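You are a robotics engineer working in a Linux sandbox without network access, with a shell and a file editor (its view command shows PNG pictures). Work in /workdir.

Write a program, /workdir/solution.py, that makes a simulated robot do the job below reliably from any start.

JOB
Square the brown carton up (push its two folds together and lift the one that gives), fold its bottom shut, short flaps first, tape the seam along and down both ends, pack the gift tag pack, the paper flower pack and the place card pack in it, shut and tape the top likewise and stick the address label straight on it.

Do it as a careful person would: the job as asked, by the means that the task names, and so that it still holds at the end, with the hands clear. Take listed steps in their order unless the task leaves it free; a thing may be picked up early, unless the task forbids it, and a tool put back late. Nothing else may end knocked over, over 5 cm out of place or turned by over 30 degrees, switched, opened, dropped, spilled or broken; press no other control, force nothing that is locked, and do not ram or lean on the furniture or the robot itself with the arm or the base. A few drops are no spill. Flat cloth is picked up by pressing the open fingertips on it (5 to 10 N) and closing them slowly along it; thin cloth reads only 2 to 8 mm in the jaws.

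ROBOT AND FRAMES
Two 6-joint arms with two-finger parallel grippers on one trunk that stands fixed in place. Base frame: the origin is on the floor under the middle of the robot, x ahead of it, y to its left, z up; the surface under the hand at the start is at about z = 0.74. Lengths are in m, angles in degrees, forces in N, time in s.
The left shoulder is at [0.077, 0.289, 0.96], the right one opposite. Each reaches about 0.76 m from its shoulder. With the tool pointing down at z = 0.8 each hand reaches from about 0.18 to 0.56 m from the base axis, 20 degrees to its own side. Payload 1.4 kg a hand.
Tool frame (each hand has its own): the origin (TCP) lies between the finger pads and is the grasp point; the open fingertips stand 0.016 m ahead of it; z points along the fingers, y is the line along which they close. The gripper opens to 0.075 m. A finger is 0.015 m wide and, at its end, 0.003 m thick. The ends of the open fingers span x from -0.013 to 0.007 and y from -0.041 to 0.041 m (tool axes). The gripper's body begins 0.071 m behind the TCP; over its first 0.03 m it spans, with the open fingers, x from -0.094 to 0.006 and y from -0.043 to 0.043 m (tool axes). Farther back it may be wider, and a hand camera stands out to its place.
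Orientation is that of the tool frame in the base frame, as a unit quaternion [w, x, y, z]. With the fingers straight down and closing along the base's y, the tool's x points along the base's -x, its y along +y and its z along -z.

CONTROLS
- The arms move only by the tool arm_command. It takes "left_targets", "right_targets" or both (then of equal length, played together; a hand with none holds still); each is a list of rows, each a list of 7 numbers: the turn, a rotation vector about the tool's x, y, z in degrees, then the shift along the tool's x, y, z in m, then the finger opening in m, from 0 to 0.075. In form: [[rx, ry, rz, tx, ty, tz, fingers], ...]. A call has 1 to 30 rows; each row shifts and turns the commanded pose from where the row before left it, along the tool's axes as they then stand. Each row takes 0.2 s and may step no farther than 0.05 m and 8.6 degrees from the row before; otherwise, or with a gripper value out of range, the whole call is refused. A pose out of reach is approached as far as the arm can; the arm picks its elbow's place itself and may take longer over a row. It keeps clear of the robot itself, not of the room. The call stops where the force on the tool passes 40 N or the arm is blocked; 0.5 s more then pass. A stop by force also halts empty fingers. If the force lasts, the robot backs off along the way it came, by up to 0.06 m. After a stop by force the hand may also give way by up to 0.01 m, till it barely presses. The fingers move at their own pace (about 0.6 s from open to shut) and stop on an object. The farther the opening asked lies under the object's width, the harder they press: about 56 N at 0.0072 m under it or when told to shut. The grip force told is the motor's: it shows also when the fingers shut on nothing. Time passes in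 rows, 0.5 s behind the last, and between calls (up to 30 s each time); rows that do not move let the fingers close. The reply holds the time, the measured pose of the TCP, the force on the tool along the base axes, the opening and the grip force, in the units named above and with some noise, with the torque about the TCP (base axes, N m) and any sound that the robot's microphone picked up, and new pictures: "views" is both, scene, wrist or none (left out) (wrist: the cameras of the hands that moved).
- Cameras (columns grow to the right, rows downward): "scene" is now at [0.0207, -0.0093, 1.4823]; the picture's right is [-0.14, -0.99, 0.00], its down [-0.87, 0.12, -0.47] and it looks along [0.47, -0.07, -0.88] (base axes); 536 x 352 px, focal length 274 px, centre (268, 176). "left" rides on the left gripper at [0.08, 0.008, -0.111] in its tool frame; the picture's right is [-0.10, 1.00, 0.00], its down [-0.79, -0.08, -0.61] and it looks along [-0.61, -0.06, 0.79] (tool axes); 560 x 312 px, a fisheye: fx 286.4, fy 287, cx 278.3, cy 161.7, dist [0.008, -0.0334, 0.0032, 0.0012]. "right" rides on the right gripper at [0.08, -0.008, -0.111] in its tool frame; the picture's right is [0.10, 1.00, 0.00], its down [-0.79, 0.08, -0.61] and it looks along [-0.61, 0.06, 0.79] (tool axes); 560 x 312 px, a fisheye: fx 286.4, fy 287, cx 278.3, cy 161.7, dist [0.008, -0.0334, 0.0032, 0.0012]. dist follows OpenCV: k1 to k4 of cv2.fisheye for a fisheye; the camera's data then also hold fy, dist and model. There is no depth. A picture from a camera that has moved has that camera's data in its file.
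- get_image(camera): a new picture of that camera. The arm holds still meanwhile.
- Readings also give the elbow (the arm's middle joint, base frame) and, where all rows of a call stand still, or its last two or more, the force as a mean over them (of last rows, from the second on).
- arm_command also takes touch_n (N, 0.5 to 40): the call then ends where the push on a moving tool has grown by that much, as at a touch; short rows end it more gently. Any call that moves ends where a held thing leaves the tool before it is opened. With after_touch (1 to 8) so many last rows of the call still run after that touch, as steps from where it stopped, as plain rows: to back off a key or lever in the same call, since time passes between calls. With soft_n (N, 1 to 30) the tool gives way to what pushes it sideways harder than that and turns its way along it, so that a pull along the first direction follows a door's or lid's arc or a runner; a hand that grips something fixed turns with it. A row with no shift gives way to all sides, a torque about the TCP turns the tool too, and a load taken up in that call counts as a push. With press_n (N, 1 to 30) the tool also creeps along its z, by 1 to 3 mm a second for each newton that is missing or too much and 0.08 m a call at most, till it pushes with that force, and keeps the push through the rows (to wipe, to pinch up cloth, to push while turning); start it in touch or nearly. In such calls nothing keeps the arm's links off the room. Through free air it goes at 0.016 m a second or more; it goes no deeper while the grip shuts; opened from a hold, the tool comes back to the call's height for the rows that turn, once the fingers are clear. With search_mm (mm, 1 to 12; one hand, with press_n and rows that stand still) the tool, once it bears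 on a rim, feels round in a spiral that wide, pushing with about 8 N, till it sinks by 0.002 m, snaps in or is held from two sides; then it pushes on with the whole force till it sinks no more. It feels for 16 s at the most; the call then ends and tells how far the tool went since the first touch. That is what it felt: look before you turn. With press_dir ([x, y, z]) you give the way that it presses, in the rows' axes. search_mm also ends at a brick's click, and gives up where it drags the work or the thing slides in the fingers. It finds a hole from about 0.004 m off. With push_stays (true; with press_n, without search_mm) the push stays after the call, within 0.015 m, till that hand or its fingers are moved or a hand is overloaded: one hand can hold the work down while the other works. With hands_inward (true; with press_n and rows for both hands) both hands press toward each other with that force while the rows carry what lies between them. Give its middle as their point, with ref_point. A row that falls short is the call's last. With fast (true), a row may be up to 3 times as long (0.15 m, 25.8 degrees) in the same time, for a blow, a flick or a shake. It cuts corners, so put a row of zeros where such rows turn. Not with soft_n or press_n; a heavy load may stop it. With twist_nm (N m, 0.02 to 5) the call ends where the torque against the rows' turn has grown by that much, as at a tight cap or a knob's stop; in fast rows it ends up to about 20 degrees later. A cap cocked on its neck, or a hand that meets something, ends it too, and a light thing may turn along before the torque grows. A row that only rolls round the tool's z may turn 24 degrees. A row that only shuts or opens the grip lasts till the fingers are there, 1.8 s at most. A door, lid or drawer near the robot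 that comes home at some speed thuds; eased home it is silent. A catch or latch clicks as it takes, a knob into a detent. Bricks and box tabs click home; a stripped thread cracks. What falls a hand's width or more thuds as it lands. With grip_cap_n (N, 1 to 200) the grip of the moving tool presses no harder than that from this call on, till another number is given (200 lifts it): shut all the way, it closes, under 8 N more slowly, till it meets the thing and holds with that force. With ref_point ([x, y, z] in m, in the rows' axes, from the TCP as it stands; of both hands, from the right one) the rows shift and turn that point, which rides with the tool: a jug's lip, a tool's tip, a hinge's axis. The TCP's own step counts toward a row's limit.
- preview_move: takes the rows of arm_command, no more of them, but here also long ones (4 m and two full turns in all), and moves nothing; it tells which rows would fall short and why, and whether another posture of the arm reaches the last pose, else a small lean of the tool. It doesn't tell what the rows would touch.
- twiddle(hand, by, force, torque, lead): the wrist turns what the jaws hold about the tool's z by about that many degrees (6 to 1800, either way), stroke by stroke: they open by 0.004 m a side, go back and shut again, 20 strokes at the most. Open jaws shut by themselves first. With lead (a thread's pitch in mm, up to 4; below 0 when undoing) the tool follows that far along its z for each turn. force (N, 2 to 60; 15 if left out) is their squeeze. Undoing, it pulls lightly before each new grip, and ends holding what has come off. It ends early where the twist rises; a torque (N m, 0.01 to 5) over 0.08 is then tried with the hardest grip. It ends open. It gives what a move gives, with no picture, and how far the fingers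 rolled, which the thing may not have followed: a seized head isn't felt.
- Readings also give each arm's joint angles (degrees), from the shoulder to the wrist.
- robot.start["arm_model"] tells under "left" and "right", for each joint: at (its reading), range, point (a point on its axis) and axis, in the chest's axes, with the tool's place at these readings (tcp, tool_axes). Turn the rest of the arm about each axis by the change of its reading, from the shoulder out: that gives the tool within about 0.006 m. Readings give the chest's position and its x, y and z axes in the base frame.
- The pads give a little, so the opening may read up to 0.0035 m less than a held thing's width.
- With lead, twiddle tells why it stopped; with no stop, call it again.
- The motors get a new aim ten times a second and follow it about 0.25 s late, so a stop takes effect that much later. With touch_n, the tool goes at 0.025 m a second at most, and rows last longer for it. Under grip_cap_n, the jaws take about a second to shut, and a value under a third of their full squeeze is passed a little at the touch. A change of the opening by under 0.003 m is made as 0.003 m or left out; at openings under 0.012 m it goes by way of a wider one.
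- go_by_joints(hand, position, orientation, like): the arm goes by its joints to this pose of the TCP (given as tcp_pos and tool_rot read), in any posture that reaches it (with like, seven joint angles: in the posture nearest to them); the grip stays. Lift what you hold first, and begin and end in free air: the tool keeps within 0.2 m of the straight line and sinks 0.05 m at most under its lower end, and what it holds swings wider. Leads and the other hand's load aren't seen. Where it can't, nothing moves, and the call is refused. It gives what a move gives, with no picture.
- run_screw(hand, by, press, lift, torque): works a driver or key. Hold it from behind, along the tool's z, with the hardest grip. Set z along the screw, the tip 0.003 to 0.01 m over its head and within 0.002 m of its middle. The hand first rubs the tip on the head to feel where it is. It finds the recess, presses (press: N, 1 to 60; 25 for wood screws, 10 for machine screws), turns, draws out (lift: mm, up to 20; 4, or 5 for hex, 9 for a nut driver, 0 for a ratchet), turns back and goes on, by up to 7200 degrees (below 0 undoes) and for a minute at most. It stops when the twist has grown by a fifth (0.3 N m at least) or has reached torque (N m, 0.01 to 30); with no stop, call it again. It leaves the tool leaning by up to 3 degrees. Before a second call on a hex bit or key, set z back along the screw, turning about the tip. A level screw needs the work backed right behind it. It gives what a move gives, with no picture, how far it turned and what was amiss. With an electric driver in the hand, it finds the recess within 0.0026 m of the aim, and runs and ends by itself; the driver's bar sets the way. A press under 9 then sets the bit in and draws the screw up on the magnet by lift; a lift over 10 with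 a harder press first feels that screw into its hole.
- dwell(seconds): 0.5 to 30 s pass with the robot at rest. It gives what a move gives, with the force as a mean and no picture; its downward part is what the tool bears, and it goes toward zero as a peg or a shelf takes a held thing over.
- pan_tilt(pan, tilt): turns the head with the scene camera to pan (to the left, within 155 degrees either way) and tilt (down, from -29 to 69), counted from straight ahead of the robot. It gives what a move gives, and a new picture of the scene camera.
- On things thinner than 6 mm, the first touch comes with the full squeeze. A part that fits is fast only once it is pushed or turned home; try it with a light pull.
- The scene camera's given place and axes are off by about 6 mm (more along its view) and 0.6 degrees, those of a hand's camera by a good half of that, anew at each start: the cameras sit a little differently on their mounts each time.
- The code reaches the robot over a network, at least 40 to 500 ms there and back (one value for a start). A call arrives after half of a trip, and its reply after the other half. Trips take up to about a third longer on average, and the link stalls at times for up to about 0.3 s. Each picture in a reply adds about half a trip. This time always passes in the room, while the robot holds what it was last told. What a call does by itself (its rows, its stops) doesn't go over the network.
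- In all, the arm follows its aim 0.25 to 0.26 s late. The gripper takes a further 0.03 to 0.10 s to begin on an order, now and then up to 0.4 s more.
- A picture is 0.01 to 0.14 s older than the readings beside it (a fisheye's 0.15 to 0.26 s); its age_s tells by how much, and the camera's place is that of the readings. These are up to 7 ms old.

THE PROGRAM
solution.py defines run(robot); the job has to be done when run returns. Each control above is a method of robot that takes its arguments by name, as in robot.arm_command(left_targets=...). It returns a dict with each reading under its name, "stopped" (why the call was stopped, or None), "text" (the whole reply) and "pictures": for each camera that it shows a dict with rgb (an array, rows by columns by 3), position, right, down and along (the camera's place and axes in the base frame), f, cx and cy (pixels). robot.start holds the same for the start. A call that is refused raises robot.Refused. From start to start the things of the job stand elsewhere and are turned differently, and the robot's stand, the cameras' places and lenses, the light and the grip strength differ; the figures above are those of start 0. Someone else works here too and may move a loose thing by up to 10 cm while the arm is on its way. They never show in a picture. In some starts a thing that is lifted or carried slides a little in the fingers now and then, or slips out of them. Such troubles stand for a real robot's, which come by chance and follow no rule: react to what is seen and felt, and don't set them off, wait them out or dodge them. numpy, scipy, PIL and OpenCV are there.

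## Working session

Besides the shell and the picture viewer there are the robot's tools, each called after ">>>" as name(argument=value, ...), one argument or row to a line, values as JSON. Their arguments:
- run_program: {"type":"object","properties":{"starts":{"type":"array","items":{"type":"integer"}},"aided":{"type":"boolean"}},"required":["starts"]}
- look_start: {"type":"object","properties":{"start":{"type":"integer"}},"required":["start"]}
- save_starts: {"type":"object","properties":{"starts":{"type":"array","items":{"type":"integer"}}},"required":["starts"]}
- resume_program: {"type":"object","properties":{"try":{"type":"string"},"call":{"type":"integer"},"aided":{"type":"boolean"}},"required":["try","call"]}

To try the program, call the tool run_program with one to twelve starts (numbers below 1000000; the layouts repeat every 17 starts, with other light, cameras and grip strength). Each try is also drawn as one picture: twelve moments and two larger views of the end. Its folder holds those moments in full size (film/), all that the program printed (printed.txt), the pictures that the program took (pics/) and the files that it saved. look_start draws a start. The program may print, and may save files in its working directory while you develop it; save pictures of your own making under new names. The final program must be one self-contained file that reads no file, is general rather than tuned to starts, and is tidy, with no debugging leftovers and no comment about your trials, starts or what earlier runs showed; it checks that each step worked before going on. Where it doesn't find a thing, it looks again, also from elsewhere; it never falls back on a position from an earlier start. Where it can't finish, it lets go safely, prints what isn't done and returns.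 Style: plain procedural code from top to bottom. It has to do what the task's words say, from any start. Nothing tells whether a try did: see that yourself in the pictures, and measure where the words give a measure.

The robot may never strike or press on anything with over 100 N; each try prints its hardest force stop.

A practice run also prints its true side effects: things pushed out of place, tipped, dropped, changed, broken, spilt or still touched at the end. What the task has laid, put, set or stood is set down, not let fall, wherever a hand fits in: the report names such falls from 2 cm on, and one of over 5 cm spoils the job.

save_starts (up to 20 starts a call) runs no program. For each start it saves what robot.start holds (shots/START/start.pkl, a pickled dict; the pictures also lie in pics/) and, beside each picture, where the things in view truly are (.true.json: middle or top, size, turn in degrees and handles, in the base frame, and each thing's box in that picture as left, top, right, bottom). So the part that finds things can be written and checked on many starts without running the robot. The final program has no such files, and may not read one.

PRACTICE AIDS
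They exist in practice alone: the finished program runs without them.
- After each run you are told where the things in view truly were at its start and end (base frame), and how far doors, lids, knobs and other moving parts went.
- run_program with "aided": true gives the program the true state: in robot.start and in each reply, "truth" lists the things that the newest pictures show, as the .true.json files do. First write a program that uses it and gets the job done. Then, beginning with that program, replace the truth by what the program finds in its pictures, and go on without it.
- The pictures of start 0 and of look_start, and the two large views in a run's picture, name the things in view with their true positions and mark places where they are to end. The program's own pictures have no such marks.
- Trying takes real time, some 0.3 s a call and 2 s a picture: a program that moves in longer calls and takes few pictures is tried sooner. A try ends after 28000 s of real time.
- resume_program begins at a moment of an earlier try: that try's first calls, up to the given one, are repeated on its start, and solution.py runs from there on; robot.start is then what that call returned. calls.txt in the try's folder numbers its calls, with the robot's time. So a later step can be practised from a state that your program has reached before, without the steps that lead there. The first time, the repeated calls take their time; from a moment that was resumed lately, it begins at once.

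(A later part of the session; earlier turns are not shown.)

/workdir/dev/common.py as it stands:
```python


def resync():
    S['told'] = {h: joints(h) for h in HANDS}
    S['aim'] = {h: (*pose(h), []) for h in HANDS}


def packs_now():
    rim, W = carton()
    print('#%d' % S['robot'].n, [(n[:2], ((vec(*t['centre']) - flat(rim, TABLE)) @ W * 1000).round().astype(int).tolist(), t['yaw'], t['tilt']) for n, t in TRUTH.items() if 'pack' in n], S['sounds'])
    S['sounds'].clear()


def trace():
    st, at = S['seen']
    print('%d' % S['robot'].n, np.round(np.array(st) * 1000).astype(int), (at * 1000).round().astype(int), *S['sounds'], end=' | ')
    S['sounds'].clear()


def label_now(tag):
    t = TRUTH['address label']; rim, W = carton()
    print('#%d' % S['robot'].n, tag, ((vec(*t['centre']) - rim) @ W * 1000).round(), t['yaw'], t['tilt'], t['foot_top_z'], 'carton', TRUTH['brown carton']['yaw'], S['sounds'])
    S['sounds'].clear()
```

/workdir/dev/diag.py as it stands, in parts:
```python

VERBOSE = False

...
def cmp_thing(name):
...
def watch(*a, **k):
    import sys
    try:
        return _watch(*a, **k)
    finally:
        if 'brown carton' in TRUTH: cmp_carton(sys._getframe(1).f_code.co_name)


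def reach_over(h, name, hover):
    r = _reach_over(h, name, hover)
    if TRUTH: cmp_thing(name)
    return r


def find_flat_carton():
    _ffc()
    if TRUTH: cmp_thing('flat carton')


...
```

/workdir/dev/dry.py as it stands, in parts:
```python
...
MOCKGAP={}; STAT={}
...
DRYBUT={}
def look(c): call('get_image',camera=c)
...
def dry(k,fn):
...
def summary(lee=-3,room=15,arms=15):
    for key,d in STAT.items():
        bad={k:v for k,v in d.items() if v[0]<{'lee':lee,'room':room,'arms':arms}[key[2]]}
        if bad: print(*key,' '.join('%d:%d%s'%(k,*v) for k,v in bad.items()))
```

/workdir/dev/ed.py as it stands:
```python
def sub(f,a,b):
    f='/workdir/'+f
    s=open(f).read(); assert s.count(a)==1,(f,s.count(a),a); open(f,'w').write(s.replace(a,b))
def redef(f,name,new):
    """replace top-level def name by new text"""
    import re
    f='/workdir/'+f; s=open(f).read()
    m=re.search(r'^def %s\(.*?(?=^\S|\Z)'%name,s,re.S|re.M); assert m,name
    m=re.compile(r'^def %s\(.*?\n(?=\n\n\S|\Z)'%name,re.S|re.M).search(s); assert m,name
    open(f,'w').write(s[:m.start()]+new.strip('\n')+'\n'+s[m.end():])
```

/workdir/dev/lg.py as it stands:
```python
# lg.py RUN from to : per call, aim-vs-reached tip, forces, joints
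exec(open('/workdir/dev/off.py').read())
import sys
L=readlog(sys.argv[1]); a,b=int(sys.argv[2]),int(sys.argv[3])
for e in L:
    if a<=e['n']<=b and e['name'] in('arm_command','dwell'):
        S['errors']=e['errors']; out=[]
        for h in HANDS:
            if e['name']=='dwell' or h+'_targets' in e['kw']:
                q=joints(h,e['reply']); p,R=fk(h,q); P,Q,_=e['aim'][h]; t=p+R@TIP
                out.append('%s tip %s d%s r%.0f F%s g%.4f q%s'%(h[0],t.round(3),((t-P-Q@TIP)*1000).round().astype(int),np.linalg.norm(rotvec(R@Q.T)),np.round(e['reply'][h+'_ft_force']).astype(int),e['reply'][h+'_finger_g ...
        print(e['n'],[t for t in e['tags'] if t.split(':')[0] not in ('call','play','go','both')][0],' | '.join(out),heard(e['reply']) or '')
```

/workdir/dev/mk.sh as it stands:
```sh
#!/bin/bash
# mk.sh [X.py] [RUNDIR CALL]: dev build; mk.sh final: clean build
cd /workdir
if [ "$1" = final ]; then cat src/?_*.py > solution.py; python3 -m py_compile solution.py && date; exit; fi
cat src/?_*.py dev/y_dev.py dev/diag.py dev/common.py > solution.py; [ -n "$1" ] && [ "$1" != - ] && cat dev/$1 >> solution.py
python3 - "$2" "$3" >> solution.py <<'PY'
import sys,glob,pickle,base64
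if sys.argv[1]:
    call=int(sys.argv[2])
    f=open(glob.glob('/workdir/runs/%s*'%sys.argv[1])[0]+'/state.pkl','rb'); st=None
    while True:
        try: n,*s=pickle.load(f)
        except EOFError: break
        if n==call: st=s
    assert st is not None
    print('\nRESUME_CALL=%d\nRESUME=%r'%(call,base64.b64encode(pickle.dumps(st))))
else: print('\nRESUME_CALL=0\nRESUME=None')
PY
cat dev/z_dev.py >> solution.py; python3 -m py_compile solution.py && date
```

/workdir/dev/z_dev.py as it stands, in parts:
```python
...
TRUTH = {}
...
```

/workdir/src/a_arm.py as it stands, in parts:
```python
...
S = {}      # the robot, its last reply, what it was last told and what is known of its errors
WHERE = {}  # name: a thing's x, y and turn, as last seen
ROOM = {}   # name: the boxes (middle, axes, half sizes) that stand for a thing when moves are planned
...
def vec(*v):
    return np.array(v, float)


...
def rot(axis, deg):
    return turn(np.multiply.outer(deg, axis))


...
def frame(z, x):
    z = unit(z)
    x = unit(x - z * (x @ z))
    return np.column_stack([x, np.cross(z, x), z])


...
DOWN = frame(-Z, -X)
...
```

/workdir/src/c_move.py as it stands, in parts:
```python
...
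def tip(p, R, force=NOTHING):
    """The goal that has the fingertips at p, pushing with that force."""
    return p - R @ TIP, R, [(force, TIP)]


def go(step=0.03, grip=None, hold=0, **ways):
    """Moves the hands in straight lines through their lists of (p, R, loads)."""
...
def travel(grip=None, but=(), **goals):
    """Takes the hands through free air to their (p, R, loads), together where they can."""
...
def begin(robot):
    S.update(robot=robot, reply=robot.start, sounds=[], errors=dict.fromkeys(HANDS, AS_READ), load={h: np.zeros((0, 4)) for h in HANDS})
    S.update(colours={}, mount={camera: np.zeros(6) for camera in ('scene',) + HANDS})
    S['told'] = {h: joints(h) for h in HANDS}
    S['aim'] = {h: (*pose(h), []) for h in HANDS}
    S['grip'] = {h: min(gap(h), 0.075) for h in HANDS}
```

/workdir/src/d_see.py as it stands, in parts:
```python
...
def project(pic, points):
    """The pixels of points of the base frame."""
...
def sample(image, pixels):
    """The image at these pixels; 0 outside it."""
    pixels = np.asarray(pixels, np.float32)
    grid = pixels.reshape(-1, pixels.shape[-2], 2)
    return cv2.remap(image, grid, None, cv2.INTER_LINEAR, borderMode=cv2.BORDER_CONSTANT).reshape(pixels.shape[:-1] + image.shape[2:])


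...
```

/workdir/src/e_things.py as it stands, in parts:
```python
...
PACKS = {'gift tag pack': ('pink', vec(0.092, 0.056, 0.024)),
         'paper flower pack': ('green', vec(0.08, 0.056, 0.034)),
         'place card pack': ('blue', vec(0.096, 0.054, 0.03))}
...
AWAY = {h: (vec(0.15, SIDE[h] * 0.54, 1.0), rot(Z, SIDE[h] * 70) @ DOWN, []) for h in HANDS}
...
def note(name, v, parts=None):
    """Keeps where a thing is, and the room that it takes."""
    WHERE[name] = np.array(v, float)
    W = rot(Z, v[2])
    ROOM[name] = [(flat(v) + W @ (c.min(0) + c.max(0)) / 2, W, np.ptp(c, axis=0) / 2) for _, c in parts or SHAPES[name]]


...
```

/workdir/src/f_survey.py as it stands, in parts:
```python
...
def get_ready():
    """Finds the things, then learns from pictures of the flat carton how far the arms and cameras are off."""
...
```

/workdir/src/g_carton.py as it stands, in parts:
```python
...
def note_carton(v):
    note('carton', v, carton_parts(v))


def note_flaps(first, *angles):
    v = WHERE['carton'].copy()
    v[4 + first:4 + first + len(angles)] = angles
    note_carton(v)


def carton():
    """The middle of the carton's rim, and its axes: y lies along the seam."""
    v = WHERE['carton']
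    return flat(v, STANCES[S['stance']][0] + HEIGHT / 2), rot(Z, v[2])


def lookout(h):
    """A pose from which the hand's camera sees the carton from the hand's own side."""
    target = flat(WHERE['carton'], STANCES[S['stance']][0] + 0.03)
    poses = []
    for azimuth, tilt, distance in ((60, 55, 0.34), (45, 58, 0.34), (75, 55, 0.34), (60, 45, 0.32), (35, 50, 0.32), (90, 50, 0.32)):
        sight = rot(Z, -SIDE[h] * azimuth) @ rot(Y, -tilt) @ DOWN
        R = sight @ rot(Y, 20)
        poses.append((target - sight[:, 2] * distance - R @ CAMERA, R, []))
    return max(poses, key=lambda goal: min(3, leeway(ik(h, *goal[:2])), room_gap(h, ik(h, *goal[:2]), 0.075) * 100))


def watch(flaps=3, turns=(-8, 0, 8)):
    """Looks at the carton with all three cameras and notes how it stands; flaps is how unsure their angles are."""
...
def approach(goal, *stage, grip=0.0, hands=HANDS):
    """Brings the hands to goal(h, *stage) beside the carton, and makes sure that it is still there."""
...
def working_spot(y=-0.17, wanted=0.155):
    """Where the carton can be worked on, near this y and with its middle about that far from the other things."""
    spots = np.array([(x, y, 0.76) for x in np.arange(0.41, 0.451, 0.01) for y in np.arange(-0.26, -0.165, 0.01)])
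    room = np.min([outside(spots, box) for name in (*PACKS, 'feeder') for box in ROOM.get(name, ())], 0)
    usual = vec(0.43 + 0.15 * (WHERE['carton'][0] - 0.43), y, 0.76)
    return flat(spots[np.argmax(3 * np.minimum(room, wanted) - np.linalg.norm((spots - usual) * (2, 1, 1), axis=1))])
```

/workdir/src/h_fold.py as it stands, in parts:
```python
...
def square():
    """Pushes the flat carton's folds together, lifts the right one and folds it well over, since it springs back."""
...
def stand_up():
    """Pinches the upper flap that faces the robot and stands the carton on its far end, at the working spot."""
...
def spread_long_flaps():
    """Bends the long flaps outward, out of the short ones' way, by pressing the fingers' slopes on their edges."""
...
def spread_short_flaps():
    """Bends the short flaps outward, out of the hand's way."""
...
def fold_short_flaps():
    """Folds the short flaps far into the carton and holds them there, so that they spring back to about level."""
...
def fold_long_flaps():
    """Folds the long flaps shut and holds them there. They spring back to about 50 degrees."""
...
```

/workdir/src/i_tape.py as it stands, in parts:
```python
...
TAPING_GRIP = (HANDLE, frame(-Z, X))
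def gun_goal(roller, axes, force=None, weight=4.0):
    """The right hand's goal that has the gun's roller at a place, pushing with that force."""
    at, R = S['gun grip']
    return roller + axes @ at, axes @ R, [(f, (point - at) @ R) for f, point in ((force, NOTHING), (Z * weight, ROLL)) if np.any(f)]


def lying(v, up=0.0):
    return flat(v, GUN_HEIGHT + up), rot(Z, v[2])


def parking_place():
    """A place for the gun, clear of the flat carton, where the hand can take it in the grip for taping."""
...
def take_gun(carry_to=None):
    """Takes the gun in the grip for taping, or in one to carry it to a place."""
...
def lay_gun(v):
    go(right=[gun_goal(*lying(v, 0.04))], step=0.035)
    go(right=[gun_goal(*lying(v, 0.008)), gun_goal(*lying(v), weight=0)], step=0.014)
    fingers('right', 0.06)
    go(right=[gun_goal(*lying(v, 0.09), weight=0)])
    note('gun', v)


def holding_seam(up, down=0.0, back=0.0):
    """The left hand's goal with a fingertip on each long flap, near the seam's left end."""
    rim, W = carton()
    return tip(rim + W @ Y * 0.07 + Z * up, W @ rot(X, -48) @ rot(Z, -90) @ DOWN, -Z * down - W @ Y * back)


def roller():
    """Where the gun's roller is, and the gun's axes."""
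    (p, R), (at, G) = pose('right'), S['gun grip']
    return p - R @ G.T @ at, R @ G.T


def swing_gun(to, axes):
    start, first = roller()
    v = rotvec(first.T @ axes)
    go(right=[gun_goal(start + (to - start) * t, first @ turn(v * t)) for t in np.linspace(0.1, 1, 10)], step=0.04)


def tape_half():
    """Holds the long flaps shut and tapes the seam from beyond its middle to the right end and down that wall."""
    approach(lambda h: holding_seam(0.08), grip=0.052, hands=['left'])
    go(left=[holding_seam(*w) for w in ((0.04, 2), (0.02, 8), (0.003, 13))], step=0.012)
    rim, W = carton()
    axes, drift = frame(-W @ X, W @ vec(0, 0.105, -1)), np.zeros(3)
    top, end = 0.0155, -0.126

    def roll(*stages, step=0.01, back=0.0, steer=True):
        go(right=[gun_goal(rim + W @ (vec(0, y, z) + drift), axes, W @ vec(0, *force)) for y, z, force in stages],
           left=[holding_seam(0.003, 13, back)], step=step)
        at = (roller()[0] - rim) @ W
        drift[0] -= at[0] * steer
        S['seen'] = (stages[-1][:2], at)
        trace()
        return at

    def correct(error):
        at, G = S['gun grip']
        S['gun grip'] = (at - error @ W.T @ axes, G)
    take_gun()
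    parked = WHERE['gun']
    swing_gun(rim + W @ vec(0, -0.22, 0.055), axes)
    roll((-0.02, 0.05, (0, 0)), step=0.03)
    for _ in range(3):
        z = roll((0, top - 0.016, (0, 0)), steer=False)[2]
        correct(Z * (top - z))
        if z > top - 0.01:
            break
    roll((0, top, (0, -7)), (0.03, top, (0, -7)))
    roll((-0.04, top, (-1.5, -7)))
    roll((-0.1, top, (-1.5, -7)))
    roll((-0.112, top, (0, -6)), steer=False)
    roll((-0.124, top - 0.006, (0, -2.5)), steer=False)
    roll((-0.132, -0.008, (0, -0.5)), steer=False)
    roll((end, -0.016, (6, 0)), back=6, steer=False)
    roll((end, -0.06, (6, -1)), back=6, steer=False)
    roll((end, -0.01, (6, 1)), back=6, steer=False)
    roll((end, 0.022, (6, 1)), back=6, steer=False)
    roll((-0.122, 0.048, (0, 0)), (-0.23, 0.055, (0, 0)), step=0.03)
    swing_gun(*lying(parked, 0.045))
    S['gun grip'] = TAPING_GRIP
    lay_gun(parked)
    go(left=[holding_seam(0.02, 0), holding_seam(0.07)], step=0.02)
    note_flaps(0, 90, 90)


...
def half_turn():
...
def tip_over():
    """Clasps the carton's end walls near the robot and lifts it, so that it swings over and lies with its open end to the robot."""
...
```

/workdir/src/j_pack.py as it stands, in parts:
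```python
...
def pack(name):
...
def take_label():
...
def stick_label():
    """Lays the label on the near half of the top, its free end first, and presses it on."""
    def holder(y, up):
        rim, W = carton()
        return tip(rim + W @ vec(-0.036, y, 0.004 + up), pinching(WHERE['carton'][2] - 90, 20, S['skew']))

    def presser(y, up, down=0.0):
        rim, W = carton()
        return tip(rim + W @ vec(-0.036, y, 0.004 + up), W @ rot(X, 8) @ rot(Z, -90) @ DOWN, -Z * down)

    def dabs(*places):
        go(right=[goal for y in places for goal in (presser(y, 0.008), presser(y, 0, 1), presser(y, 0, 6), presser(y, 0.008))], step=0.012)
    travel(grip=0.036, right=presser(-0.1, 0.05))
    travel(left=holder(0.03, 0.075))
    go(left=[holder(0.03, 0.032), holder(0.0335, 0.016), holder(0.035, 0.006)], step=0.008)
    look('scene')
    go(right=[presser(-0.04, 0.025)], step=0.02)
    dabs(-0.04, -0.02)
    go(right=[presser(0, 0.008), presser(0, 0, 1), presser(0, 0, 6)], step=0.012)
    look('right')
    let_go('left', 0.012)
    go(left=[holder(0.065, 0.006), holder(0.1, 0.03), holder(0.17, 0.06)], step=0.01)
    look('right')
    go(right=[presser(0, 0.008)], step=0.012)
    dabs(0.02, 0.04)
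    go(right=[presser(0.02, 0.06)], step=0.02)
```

View /workdir/pics/a.png

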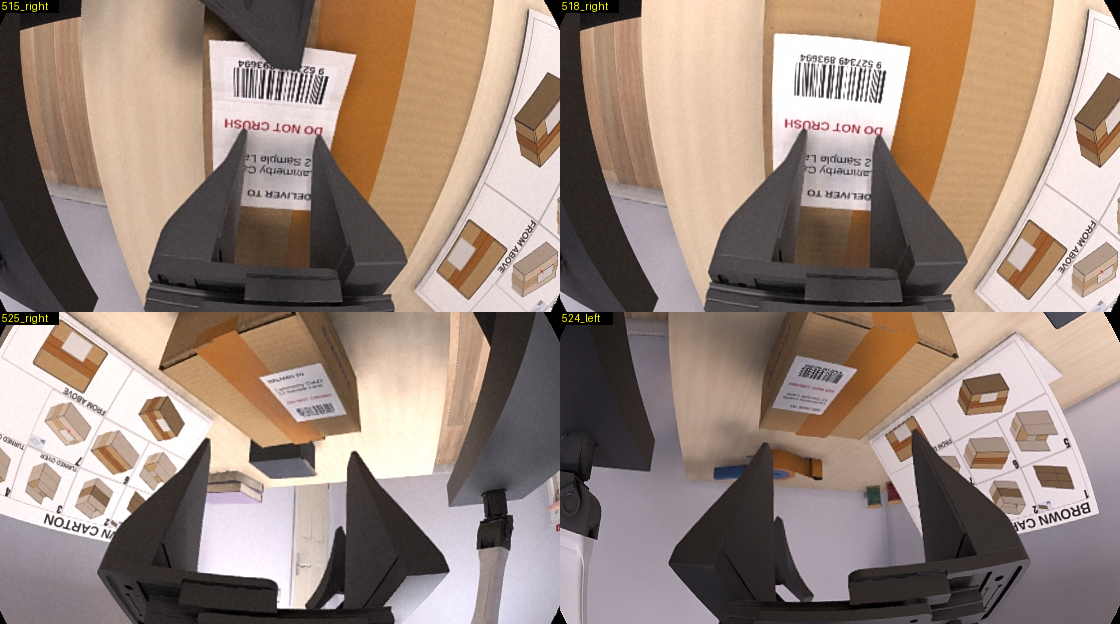

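```bash
cd /workdir && python3 dev/v.py 075_start3 2 2.6 r-1@150,0,370,140 l-1@190,0,410,140
```

```text
/workdir/runs/075_start3 26 (1144, 364)
```

View /workdir/pics/a.png

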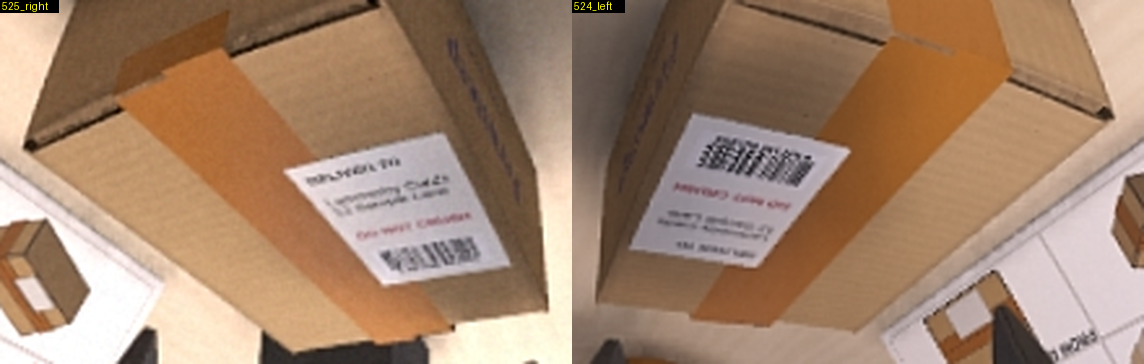

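```bash
cd /workdir && python3 dev/lg.py 075_start3 409 433 | grep -v "fingers\|take_gun" | sed 's/ q\[[^]]*\]//g; s/ g0\.[0-9]*//g'; python3 dev/lg.py 074_start3 363 371 | sed 's/ q\[[^]]*\]//g; s/ g0\.[0-9]*//g'
```

```text
409 travel:366 l tip [ 0.419 -0.086  0.913] d[ 59 -38 -41] r30 F[-2  1  1] 
411 tape_half:1228 l tip [ 0.417 -0.081  0.832] d[-6  8 -4] r2 F[ 0  0 14] 
412 travel:366 r tip [ 0.379 -0.649  0.876] d[  19 -358  -78] r151 F[-4  5 -1] 
418 swing_gun:1222 r tip [ 0.456 -0.431  1.081] d[-1  0  2] r1 F[ 3 -2 -3] 
419 roll:1234 l tip [ 0.418 -0.085  0.833] d[-5  4 -3] r1 F[-1  0 13] | r tip [ 0.448 -0.231  1.075] d[-2  0  1] r1 F[-2 -1 -3] 
420 roll:1234 l tip [ 0.418 -0.085  0.833] d[-5  4 -3] r1 F[ 0  0 13] | r tip [ 0.45  -0.21   1.033] d[ 1  2 10] r3 F[ 0  0 -1] 
421 roll:1234 l tip [ 0.418 -0.085  0.833] d[-5  4 -3] r1 F[ 0  0 14] | r tip [ 0.447 -0.183  1.031] d[-2 -2 -2] r1 F[-1 -2  2] ['rip']
422 roll:1234 l tip [ 0.418 -0.085  0.833] d[-5  4 -3] r1 F[ 1  0 13] | r tip [ 0.452 -0.253  1.03 ] d[-1 -2 -3] r1 F[1 1 5] ['rip']
423 roll:1234 l tip [ 0.418 -0.085  0.833] d[-5  4 -3] r1 F[-1  1 14] | r tip [ 0.452 -0.313  1.03 ] d[-1 -2 -3] r1 F[-1  2  5] ['rip', 'rip']
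424 roll:1234 l tip [ 0.418 -0.085  0.833] d[-5  4 -3] r1 F[ 0  1 14] | r tip [ 0.452 -0.32   1.03 ] d[-1  3 -3] r1 F[-2  1  2] 
425 roll:1234 l tip [ 0.418 -0.085  0.833] d[-5  4 -3] r1 F[ 0  1 14] | r tip [ 0.454 -0.334  1.031] d[0 2 4] r1 F[-1  1  1] 
426 roll:1234 l tip [ 0.418 -0.085  0.833] d[-5  4 -3] r1 F[ 0  0 13] | r tip [ 0.454 -0.344  1.01 ] d[ 0 -1  0] r0 F[ 0  1 -2] 
427 roll:1234 l tip [ 0.417 -0.093  0.835] d[-5 -4 -1] r1 F[-1  2  7] | r tip [ 0.453 -0.328  1.001] d[-1 10  0] r3 F[ 5 -4 -4] ['rip']
428 roll:1234 l tip [ 0.418 -0.093  0.835] d[-5 -4 -1] r1 F[0 0 8] | r tip [ 0.453 -0.328  0.952] d[-1  9 -6] r3 F[ 2 -2 -8] 
429 roll:1234 l tip [ 0.418 -0.093  0.835] d[-5 -4 -1] r1 F[0 1 7] | r tip [ 0.453 -0.327  1.011] d[-1 10  3] r3 F[ 4 -3 -5] 
430 roll:1234 l tip [ 0.417 -0.093  0.835] d[-5 -4 -1] r1 F[0 0 8] | r tip [ 0.452 -0.316  1.04 ] d[-2 21  0] r8 F[ 0  1 -7] ['rip']
431 roll:1234 l tip [ 0.417 -0.085  0.833] d[-5  4 -3] r1 F[ 0  0 13] | r tip [ 0.456 -0.441  1.074] d[-1  0  2] r1 F[-2  3 -5] ['snap']
432 swing_gun:1222 r tip [ 0.384 -0.648  0.791] d[3 1 0] r1 F[-3  4 -3] 
433 lay_gun:1200 r tip [ 0.38  -0.653  0.787] d[3 0 1] r0 F[ 1 -1 -4] 
363 roll:1234 l tip [ 0.417 -0.128  0.833] d[-2  4 -3] r1 F[-1  0 14] | r tip [ 0.445 -0.358  1.033] d[ 0 -3 -2] r1 F[-2  2  3] ['rip']
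364 roll:1234 l tip [ 0.417 -0.128  0.833] d[-2  4 -3] r1 F[ 0  0 14] | r tip [ 0.445 -0.366  1.033] d[-1  1 -3] r1 F[-2  2  0] 
365 roll:1234 l tip [ 0.417 -0.128  0.833] d[-2  4 -3] r1 F[ 0  0 13] | r tip [ 0.445 -0.38   1.026] d[-1 -1 -3] r2 F[ 0  0 -2] 
366 roll:1234 l tip [ 0.417 -0.128  0.833] d[-2  4 -3] r1 F[ 0  0 14] | r tip [ 0.446 -0.388  1.015] d[ 1 -1  3] r1 F[-1  2 -2] 
367 roll:1234 l tip [ 0.415 -0.138  0.835] d[-4 -6 -1] r1 F[-1  1  9] | r tip [ 0.445 -0.374  1.005] d[0 7 1] r3 F[ 2 -6 -3] ['rip']
368 roll:1234 l tip [ 0.415 -0.138  0.835] d[-4 -6 -1] r1 F[-2  1  9] | r tip [ 0.444 -0.374  0.956] d[-1  7 -4] r3 F[ 0 -2 -1] ['rip', 'snap', 'rip']
369 roll:1234 l tip [ 0.415 -0.138  0.835] d[-4 -6 -1] r1 F[0 1 9] | r tip [ 0.446 -0.374  1.012] d[0 8 2] r3 F[-2 -4 -2] ['snap', 'rip']
370 roll:1234 l tip [ 0.415 -0.138  0.835] d[-4 -6 -1] r1 F[-1  1 10] | r tip [ 0.444 -0.361  1.041] d[-1 21 -1] r8 F[ 1  0 -7] 
371 roll:1234 l tip [ 0.417 -0.13   0.833] d[-2  2 -3] r1 F[-1  1 13] | r tip [ 0.445 -0.487  1.079] d[ 0 -1  4] r1 F[-1  1 -6] ['snap']
```

```bash
cd /workdir && cat > /tmp/e1.py <<'E'
exec(open('/workdir/dev/ed.py').read())
f='src/i_tape.py'
redef(f,'holding_seam','''
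def holding_seam(up, down=0.0):
    """The left hand's goal with a fingertip on each long flap, near the seam's left end."""
    rim, W = carton()
    return tip(rim + W @ Y * 0.07 + Z * up, W @ rot(X, -48) @ rot(Z, -90) @ DOWN, -Z * down)


def backing(out=0.0, up=0.0, force=0.0):
    """The left hand's goal with its fingertips on the left end wall."""
    rim, W = carton()
    return tip(rim + W @ vec(0, 0.117 + out, up - 0.03), W @ rot(Y, -12) @ rot(X, -40) @ DOWN, -W @ Y * force)
''')
redef(f,'tape_half','''
def tape_half():
    """Holds the long flaps shut and tapes the seam from beyond its middle to the right end and down that wall."""
    def roll(*stages, step=0.01, **other):
        go(right=[gun_goal(rim + W @ vec(drift[0], y, z), axes, W @ vec(0, *force)) for y, z, force in stages], step=step, **other)
        at = (roller()[0] - rim) @ W
        S['seen'] = (stages[-1][:2], at)
        trace()
        return at

    def steer(*stages, **options):
        drift[0] -= roll(*stages, **options)[0]
    approach(lambda h: holding_seam(0.08), grip=0.052, hands=['left'])
    go(left=[holding_seam(*w) for w in ((0.04, 2), (0.02, 8), (0.003, 13))], step=0.012)
    rim, W = carton()
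    axes, drift = frame(-W @ X, W @ vec(0, 0.105, -1)), [0.0]
    top, end = 0.0155, -0.126
    take_gun()
    parked = WHERE['gun']
    swing_gun(rim + W @ vec(0, -0.22, 0.055), axes)
    steer((-0.02, 0.05, (0, 0)), step=0.03)
    for _ in range(3):
        z = roll((0, top - 0.016, (0, 0)))[2]
        S['gun grip'] = (S['gun grip'][0] - Z @ axes * (top - z), S['gun grip'][1])
        if z > top - 0.01:
            break
    steer((0, top, (0, -7)), (0.03, top, (0, -7)))
    steer((-0.04, top, (-1.5, -7)))
    steer((-0.1, top, (-1.5, -7)))
    go(left=[holding_seam(0.012), holding_seam(0.035), backing(0.02, 0.055), backing(0.014)], grip=0.0, step=0.025)
    roll((-0.112, top, (0, -6)), (-0.124, top - 0.006, (0, -2.5)), (-0.132, -0.008, (0, -0.5)), left=[backing()])
    for z, down in ((-0.016, 0), (-0.058, 1), (-0.008, -1)):
        roll((end, z, (7.5, -down)), left=[backing(force=7)], step=0.008)
    roll((end - 0.012, -0.008, (0, 0)), (-0.23, 0.055, (0, 0)), left=[backing(0.004), backing(0.03, 0.06)], step=0.025)
    swing_gun(*lying(parked, 0.045))
    S['gun grip'] = TAPING_GRIP
    lay_gun(parked)
    note_flaps(0, 90, 90)


def tape_shows(pics, points, across):
    """The share of these points of the carton where the pictures show tape: they are warmer in colour than the card to their sides."""
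    rim, W = carton()
    more = []
    for pic in pics:
        pixels = project(pic, rim + (points[:, None] + np.outer((-0.046, -0.038, -0.006, 0.006, 0.038, 0.046), X)) @ W.T)
        warm, free = sample(pic['warm'], pixels), sample(pic['free'], pixels).min(1) > 0.99
        facing = (pic['at'] - rim - points @ W.T) @ W @ across > 0.06
        more.append(np.where(free & facing, warm[:, 2:4].mean(1) - np.median(warm[:, [0, 1, 4, 5]], axis=1), -1))
    S['seen'] = np.max(more, 0)
    return np.mean(np.max(more, 0) > 0.1)


def half_is_taped():
    pics = watch()
    top = tape_shows(pics, np.outer(np.linspace(0.01, -0.105, 12), Y) + Z * 0.003, Z)
    print('top', (S['seen'] * 100).round().astype(int))
    wall = tape_shows(pics, np.outer(np.linspace(-0.008, -0.04, 5), Z) - Y * 0.114, -Y)
    print('wall', (S['seen'] * 100).round().astype(int))
    return top > 0.9 and wall > 0.9
''')
sub('src/g_carton.py',"R = sight @ rot(Y, 20)","R = sight @ rot(Y, 25)")
f='src/j_pack.py'
s=open('/workdir/'+f).read().replace("vec(-0.036, y","vec(-0.031, y").replace("    look('scene')\n","").replace("    look('right')\n","")
open('/workdir/'+f,'w').write(s)
E
python3 /tmp/e1.py; cat > src/k_run.py <<'E'


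# ---------------------------------------------------------------- the job

def close_end():
    """Folds the upper end shut, short flaps first, and tapes it."""
    print('deep', fold_short_flaps())
    watch()
    print('shut', fold_long_flaps())
    watch(flaps=np.r_[8, 8, np.full(len(WHERE['carton']) - 6, 3)])
    tape_half()
    print(half_is_taped())
    S['spot'] = working_spot()
    half_turn()
    tape_half()
    print(half_is_taped())


def run(robot):
    begin(robot)
    get_ready()
    park = parking_place()
    take_gun(park)
    home = WHERE['gun']
    lay_gun(park)
    square()
    stand_up()
    spread_long_flaps()
    watch(flaps=[8, 8] + [3] * 6)
    close_end()
    tip_over()
    stand_up()
    spread_long_flaps()
    watch(flaps=[8, 8, 3, 3])
    spread_short_flaps()
    watch(flaps=[3, 3, 8, 8])
    travel(left=AWAY['left'])
    for name in PACKS:
        pack(name)
        look('right')
        packs_now()
    watch()
    close_end()
    take_label()
    stick_label()
    watch()
    label_now('end')
    take_gun(home)
    lay_gun(home)
    travel(**AWAY)
E
python3 - <<'E'
s=open('/workdir/dev/common.py').read()
s=s.replace('''    print('%d' % S['robot'].n, np.round(np.array(st) * 1000).astype(int), (at * 1000).round().astype(int), *S['sounds'], end=' | ')''','''    print(*(at * 1000).round().astype(int), ''.join(w[0] for w in S['sounds']), end='|')''')
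open('/workdir/dev/common.py','w').write(s)
s=open('/workdir/dev/diag.py').read()
s=s.replace("        if 'brown carton' in TRUTH: cmp_carton","        if 'brown carton' in TRUTH and (LOUD or S['seen'][1] > 1 or S['seen'][2] < 0.45): cmp_carton").replace("VERBOSE = False","VERBOSE = LOUD = False")
s=s.replace("    if TRUTH: cmp_thing(name)\n","    if TRUTH and (LOUD or not r): cmp_thing(name)\n").replace("    if TRUTH: cmp_thing('flat carton')","    if TRUTH and LOUD: cmp_thing('flat carton')")
open('/workdir/dev/diag.py','w').write(s)
E
cat > /tmp/d1.py <<'E'
exec(open('/workdir/dev/dry.py').read())
MOCKGAP['right']=0.022
def job():
    park=parking_place(); note('gun',park)
    v=WHERE['flat carton']; del ROOM['flat carton']; S['stance']='lying'; note_carton(np.r_[v[:2],np.zeros(10)])
    for st,n,a in (('on its flaps',12,()),('upright',8,(-0.21,0.2)),('upright',8,())):
        S['spot']=working_spot(*a)
        S['stance']=st; note_carton(np.r_[S['spot'][:2],0,0,52,52,90,90,0,0,0,0][:n])
        if n==8: [ROOM.pop(p,0) for p in PACKS]
        tape_half(); watch()
DRYBUT.update(take_gun=('gun',),reach_over=('gun',),lay_gun=('gun',))
for k in (0,2,3,8,9,10,14,15): print(k,dry(k,job),end='; ')
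print(); summary()
E
python3 /tmp/d1.py; dev/mk.sh -
```

```text
0 193; 2 192; 3 193; 8 192; 9 193; 10 193; 14 193; 15 192; 
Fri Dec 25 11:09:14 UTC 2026
```

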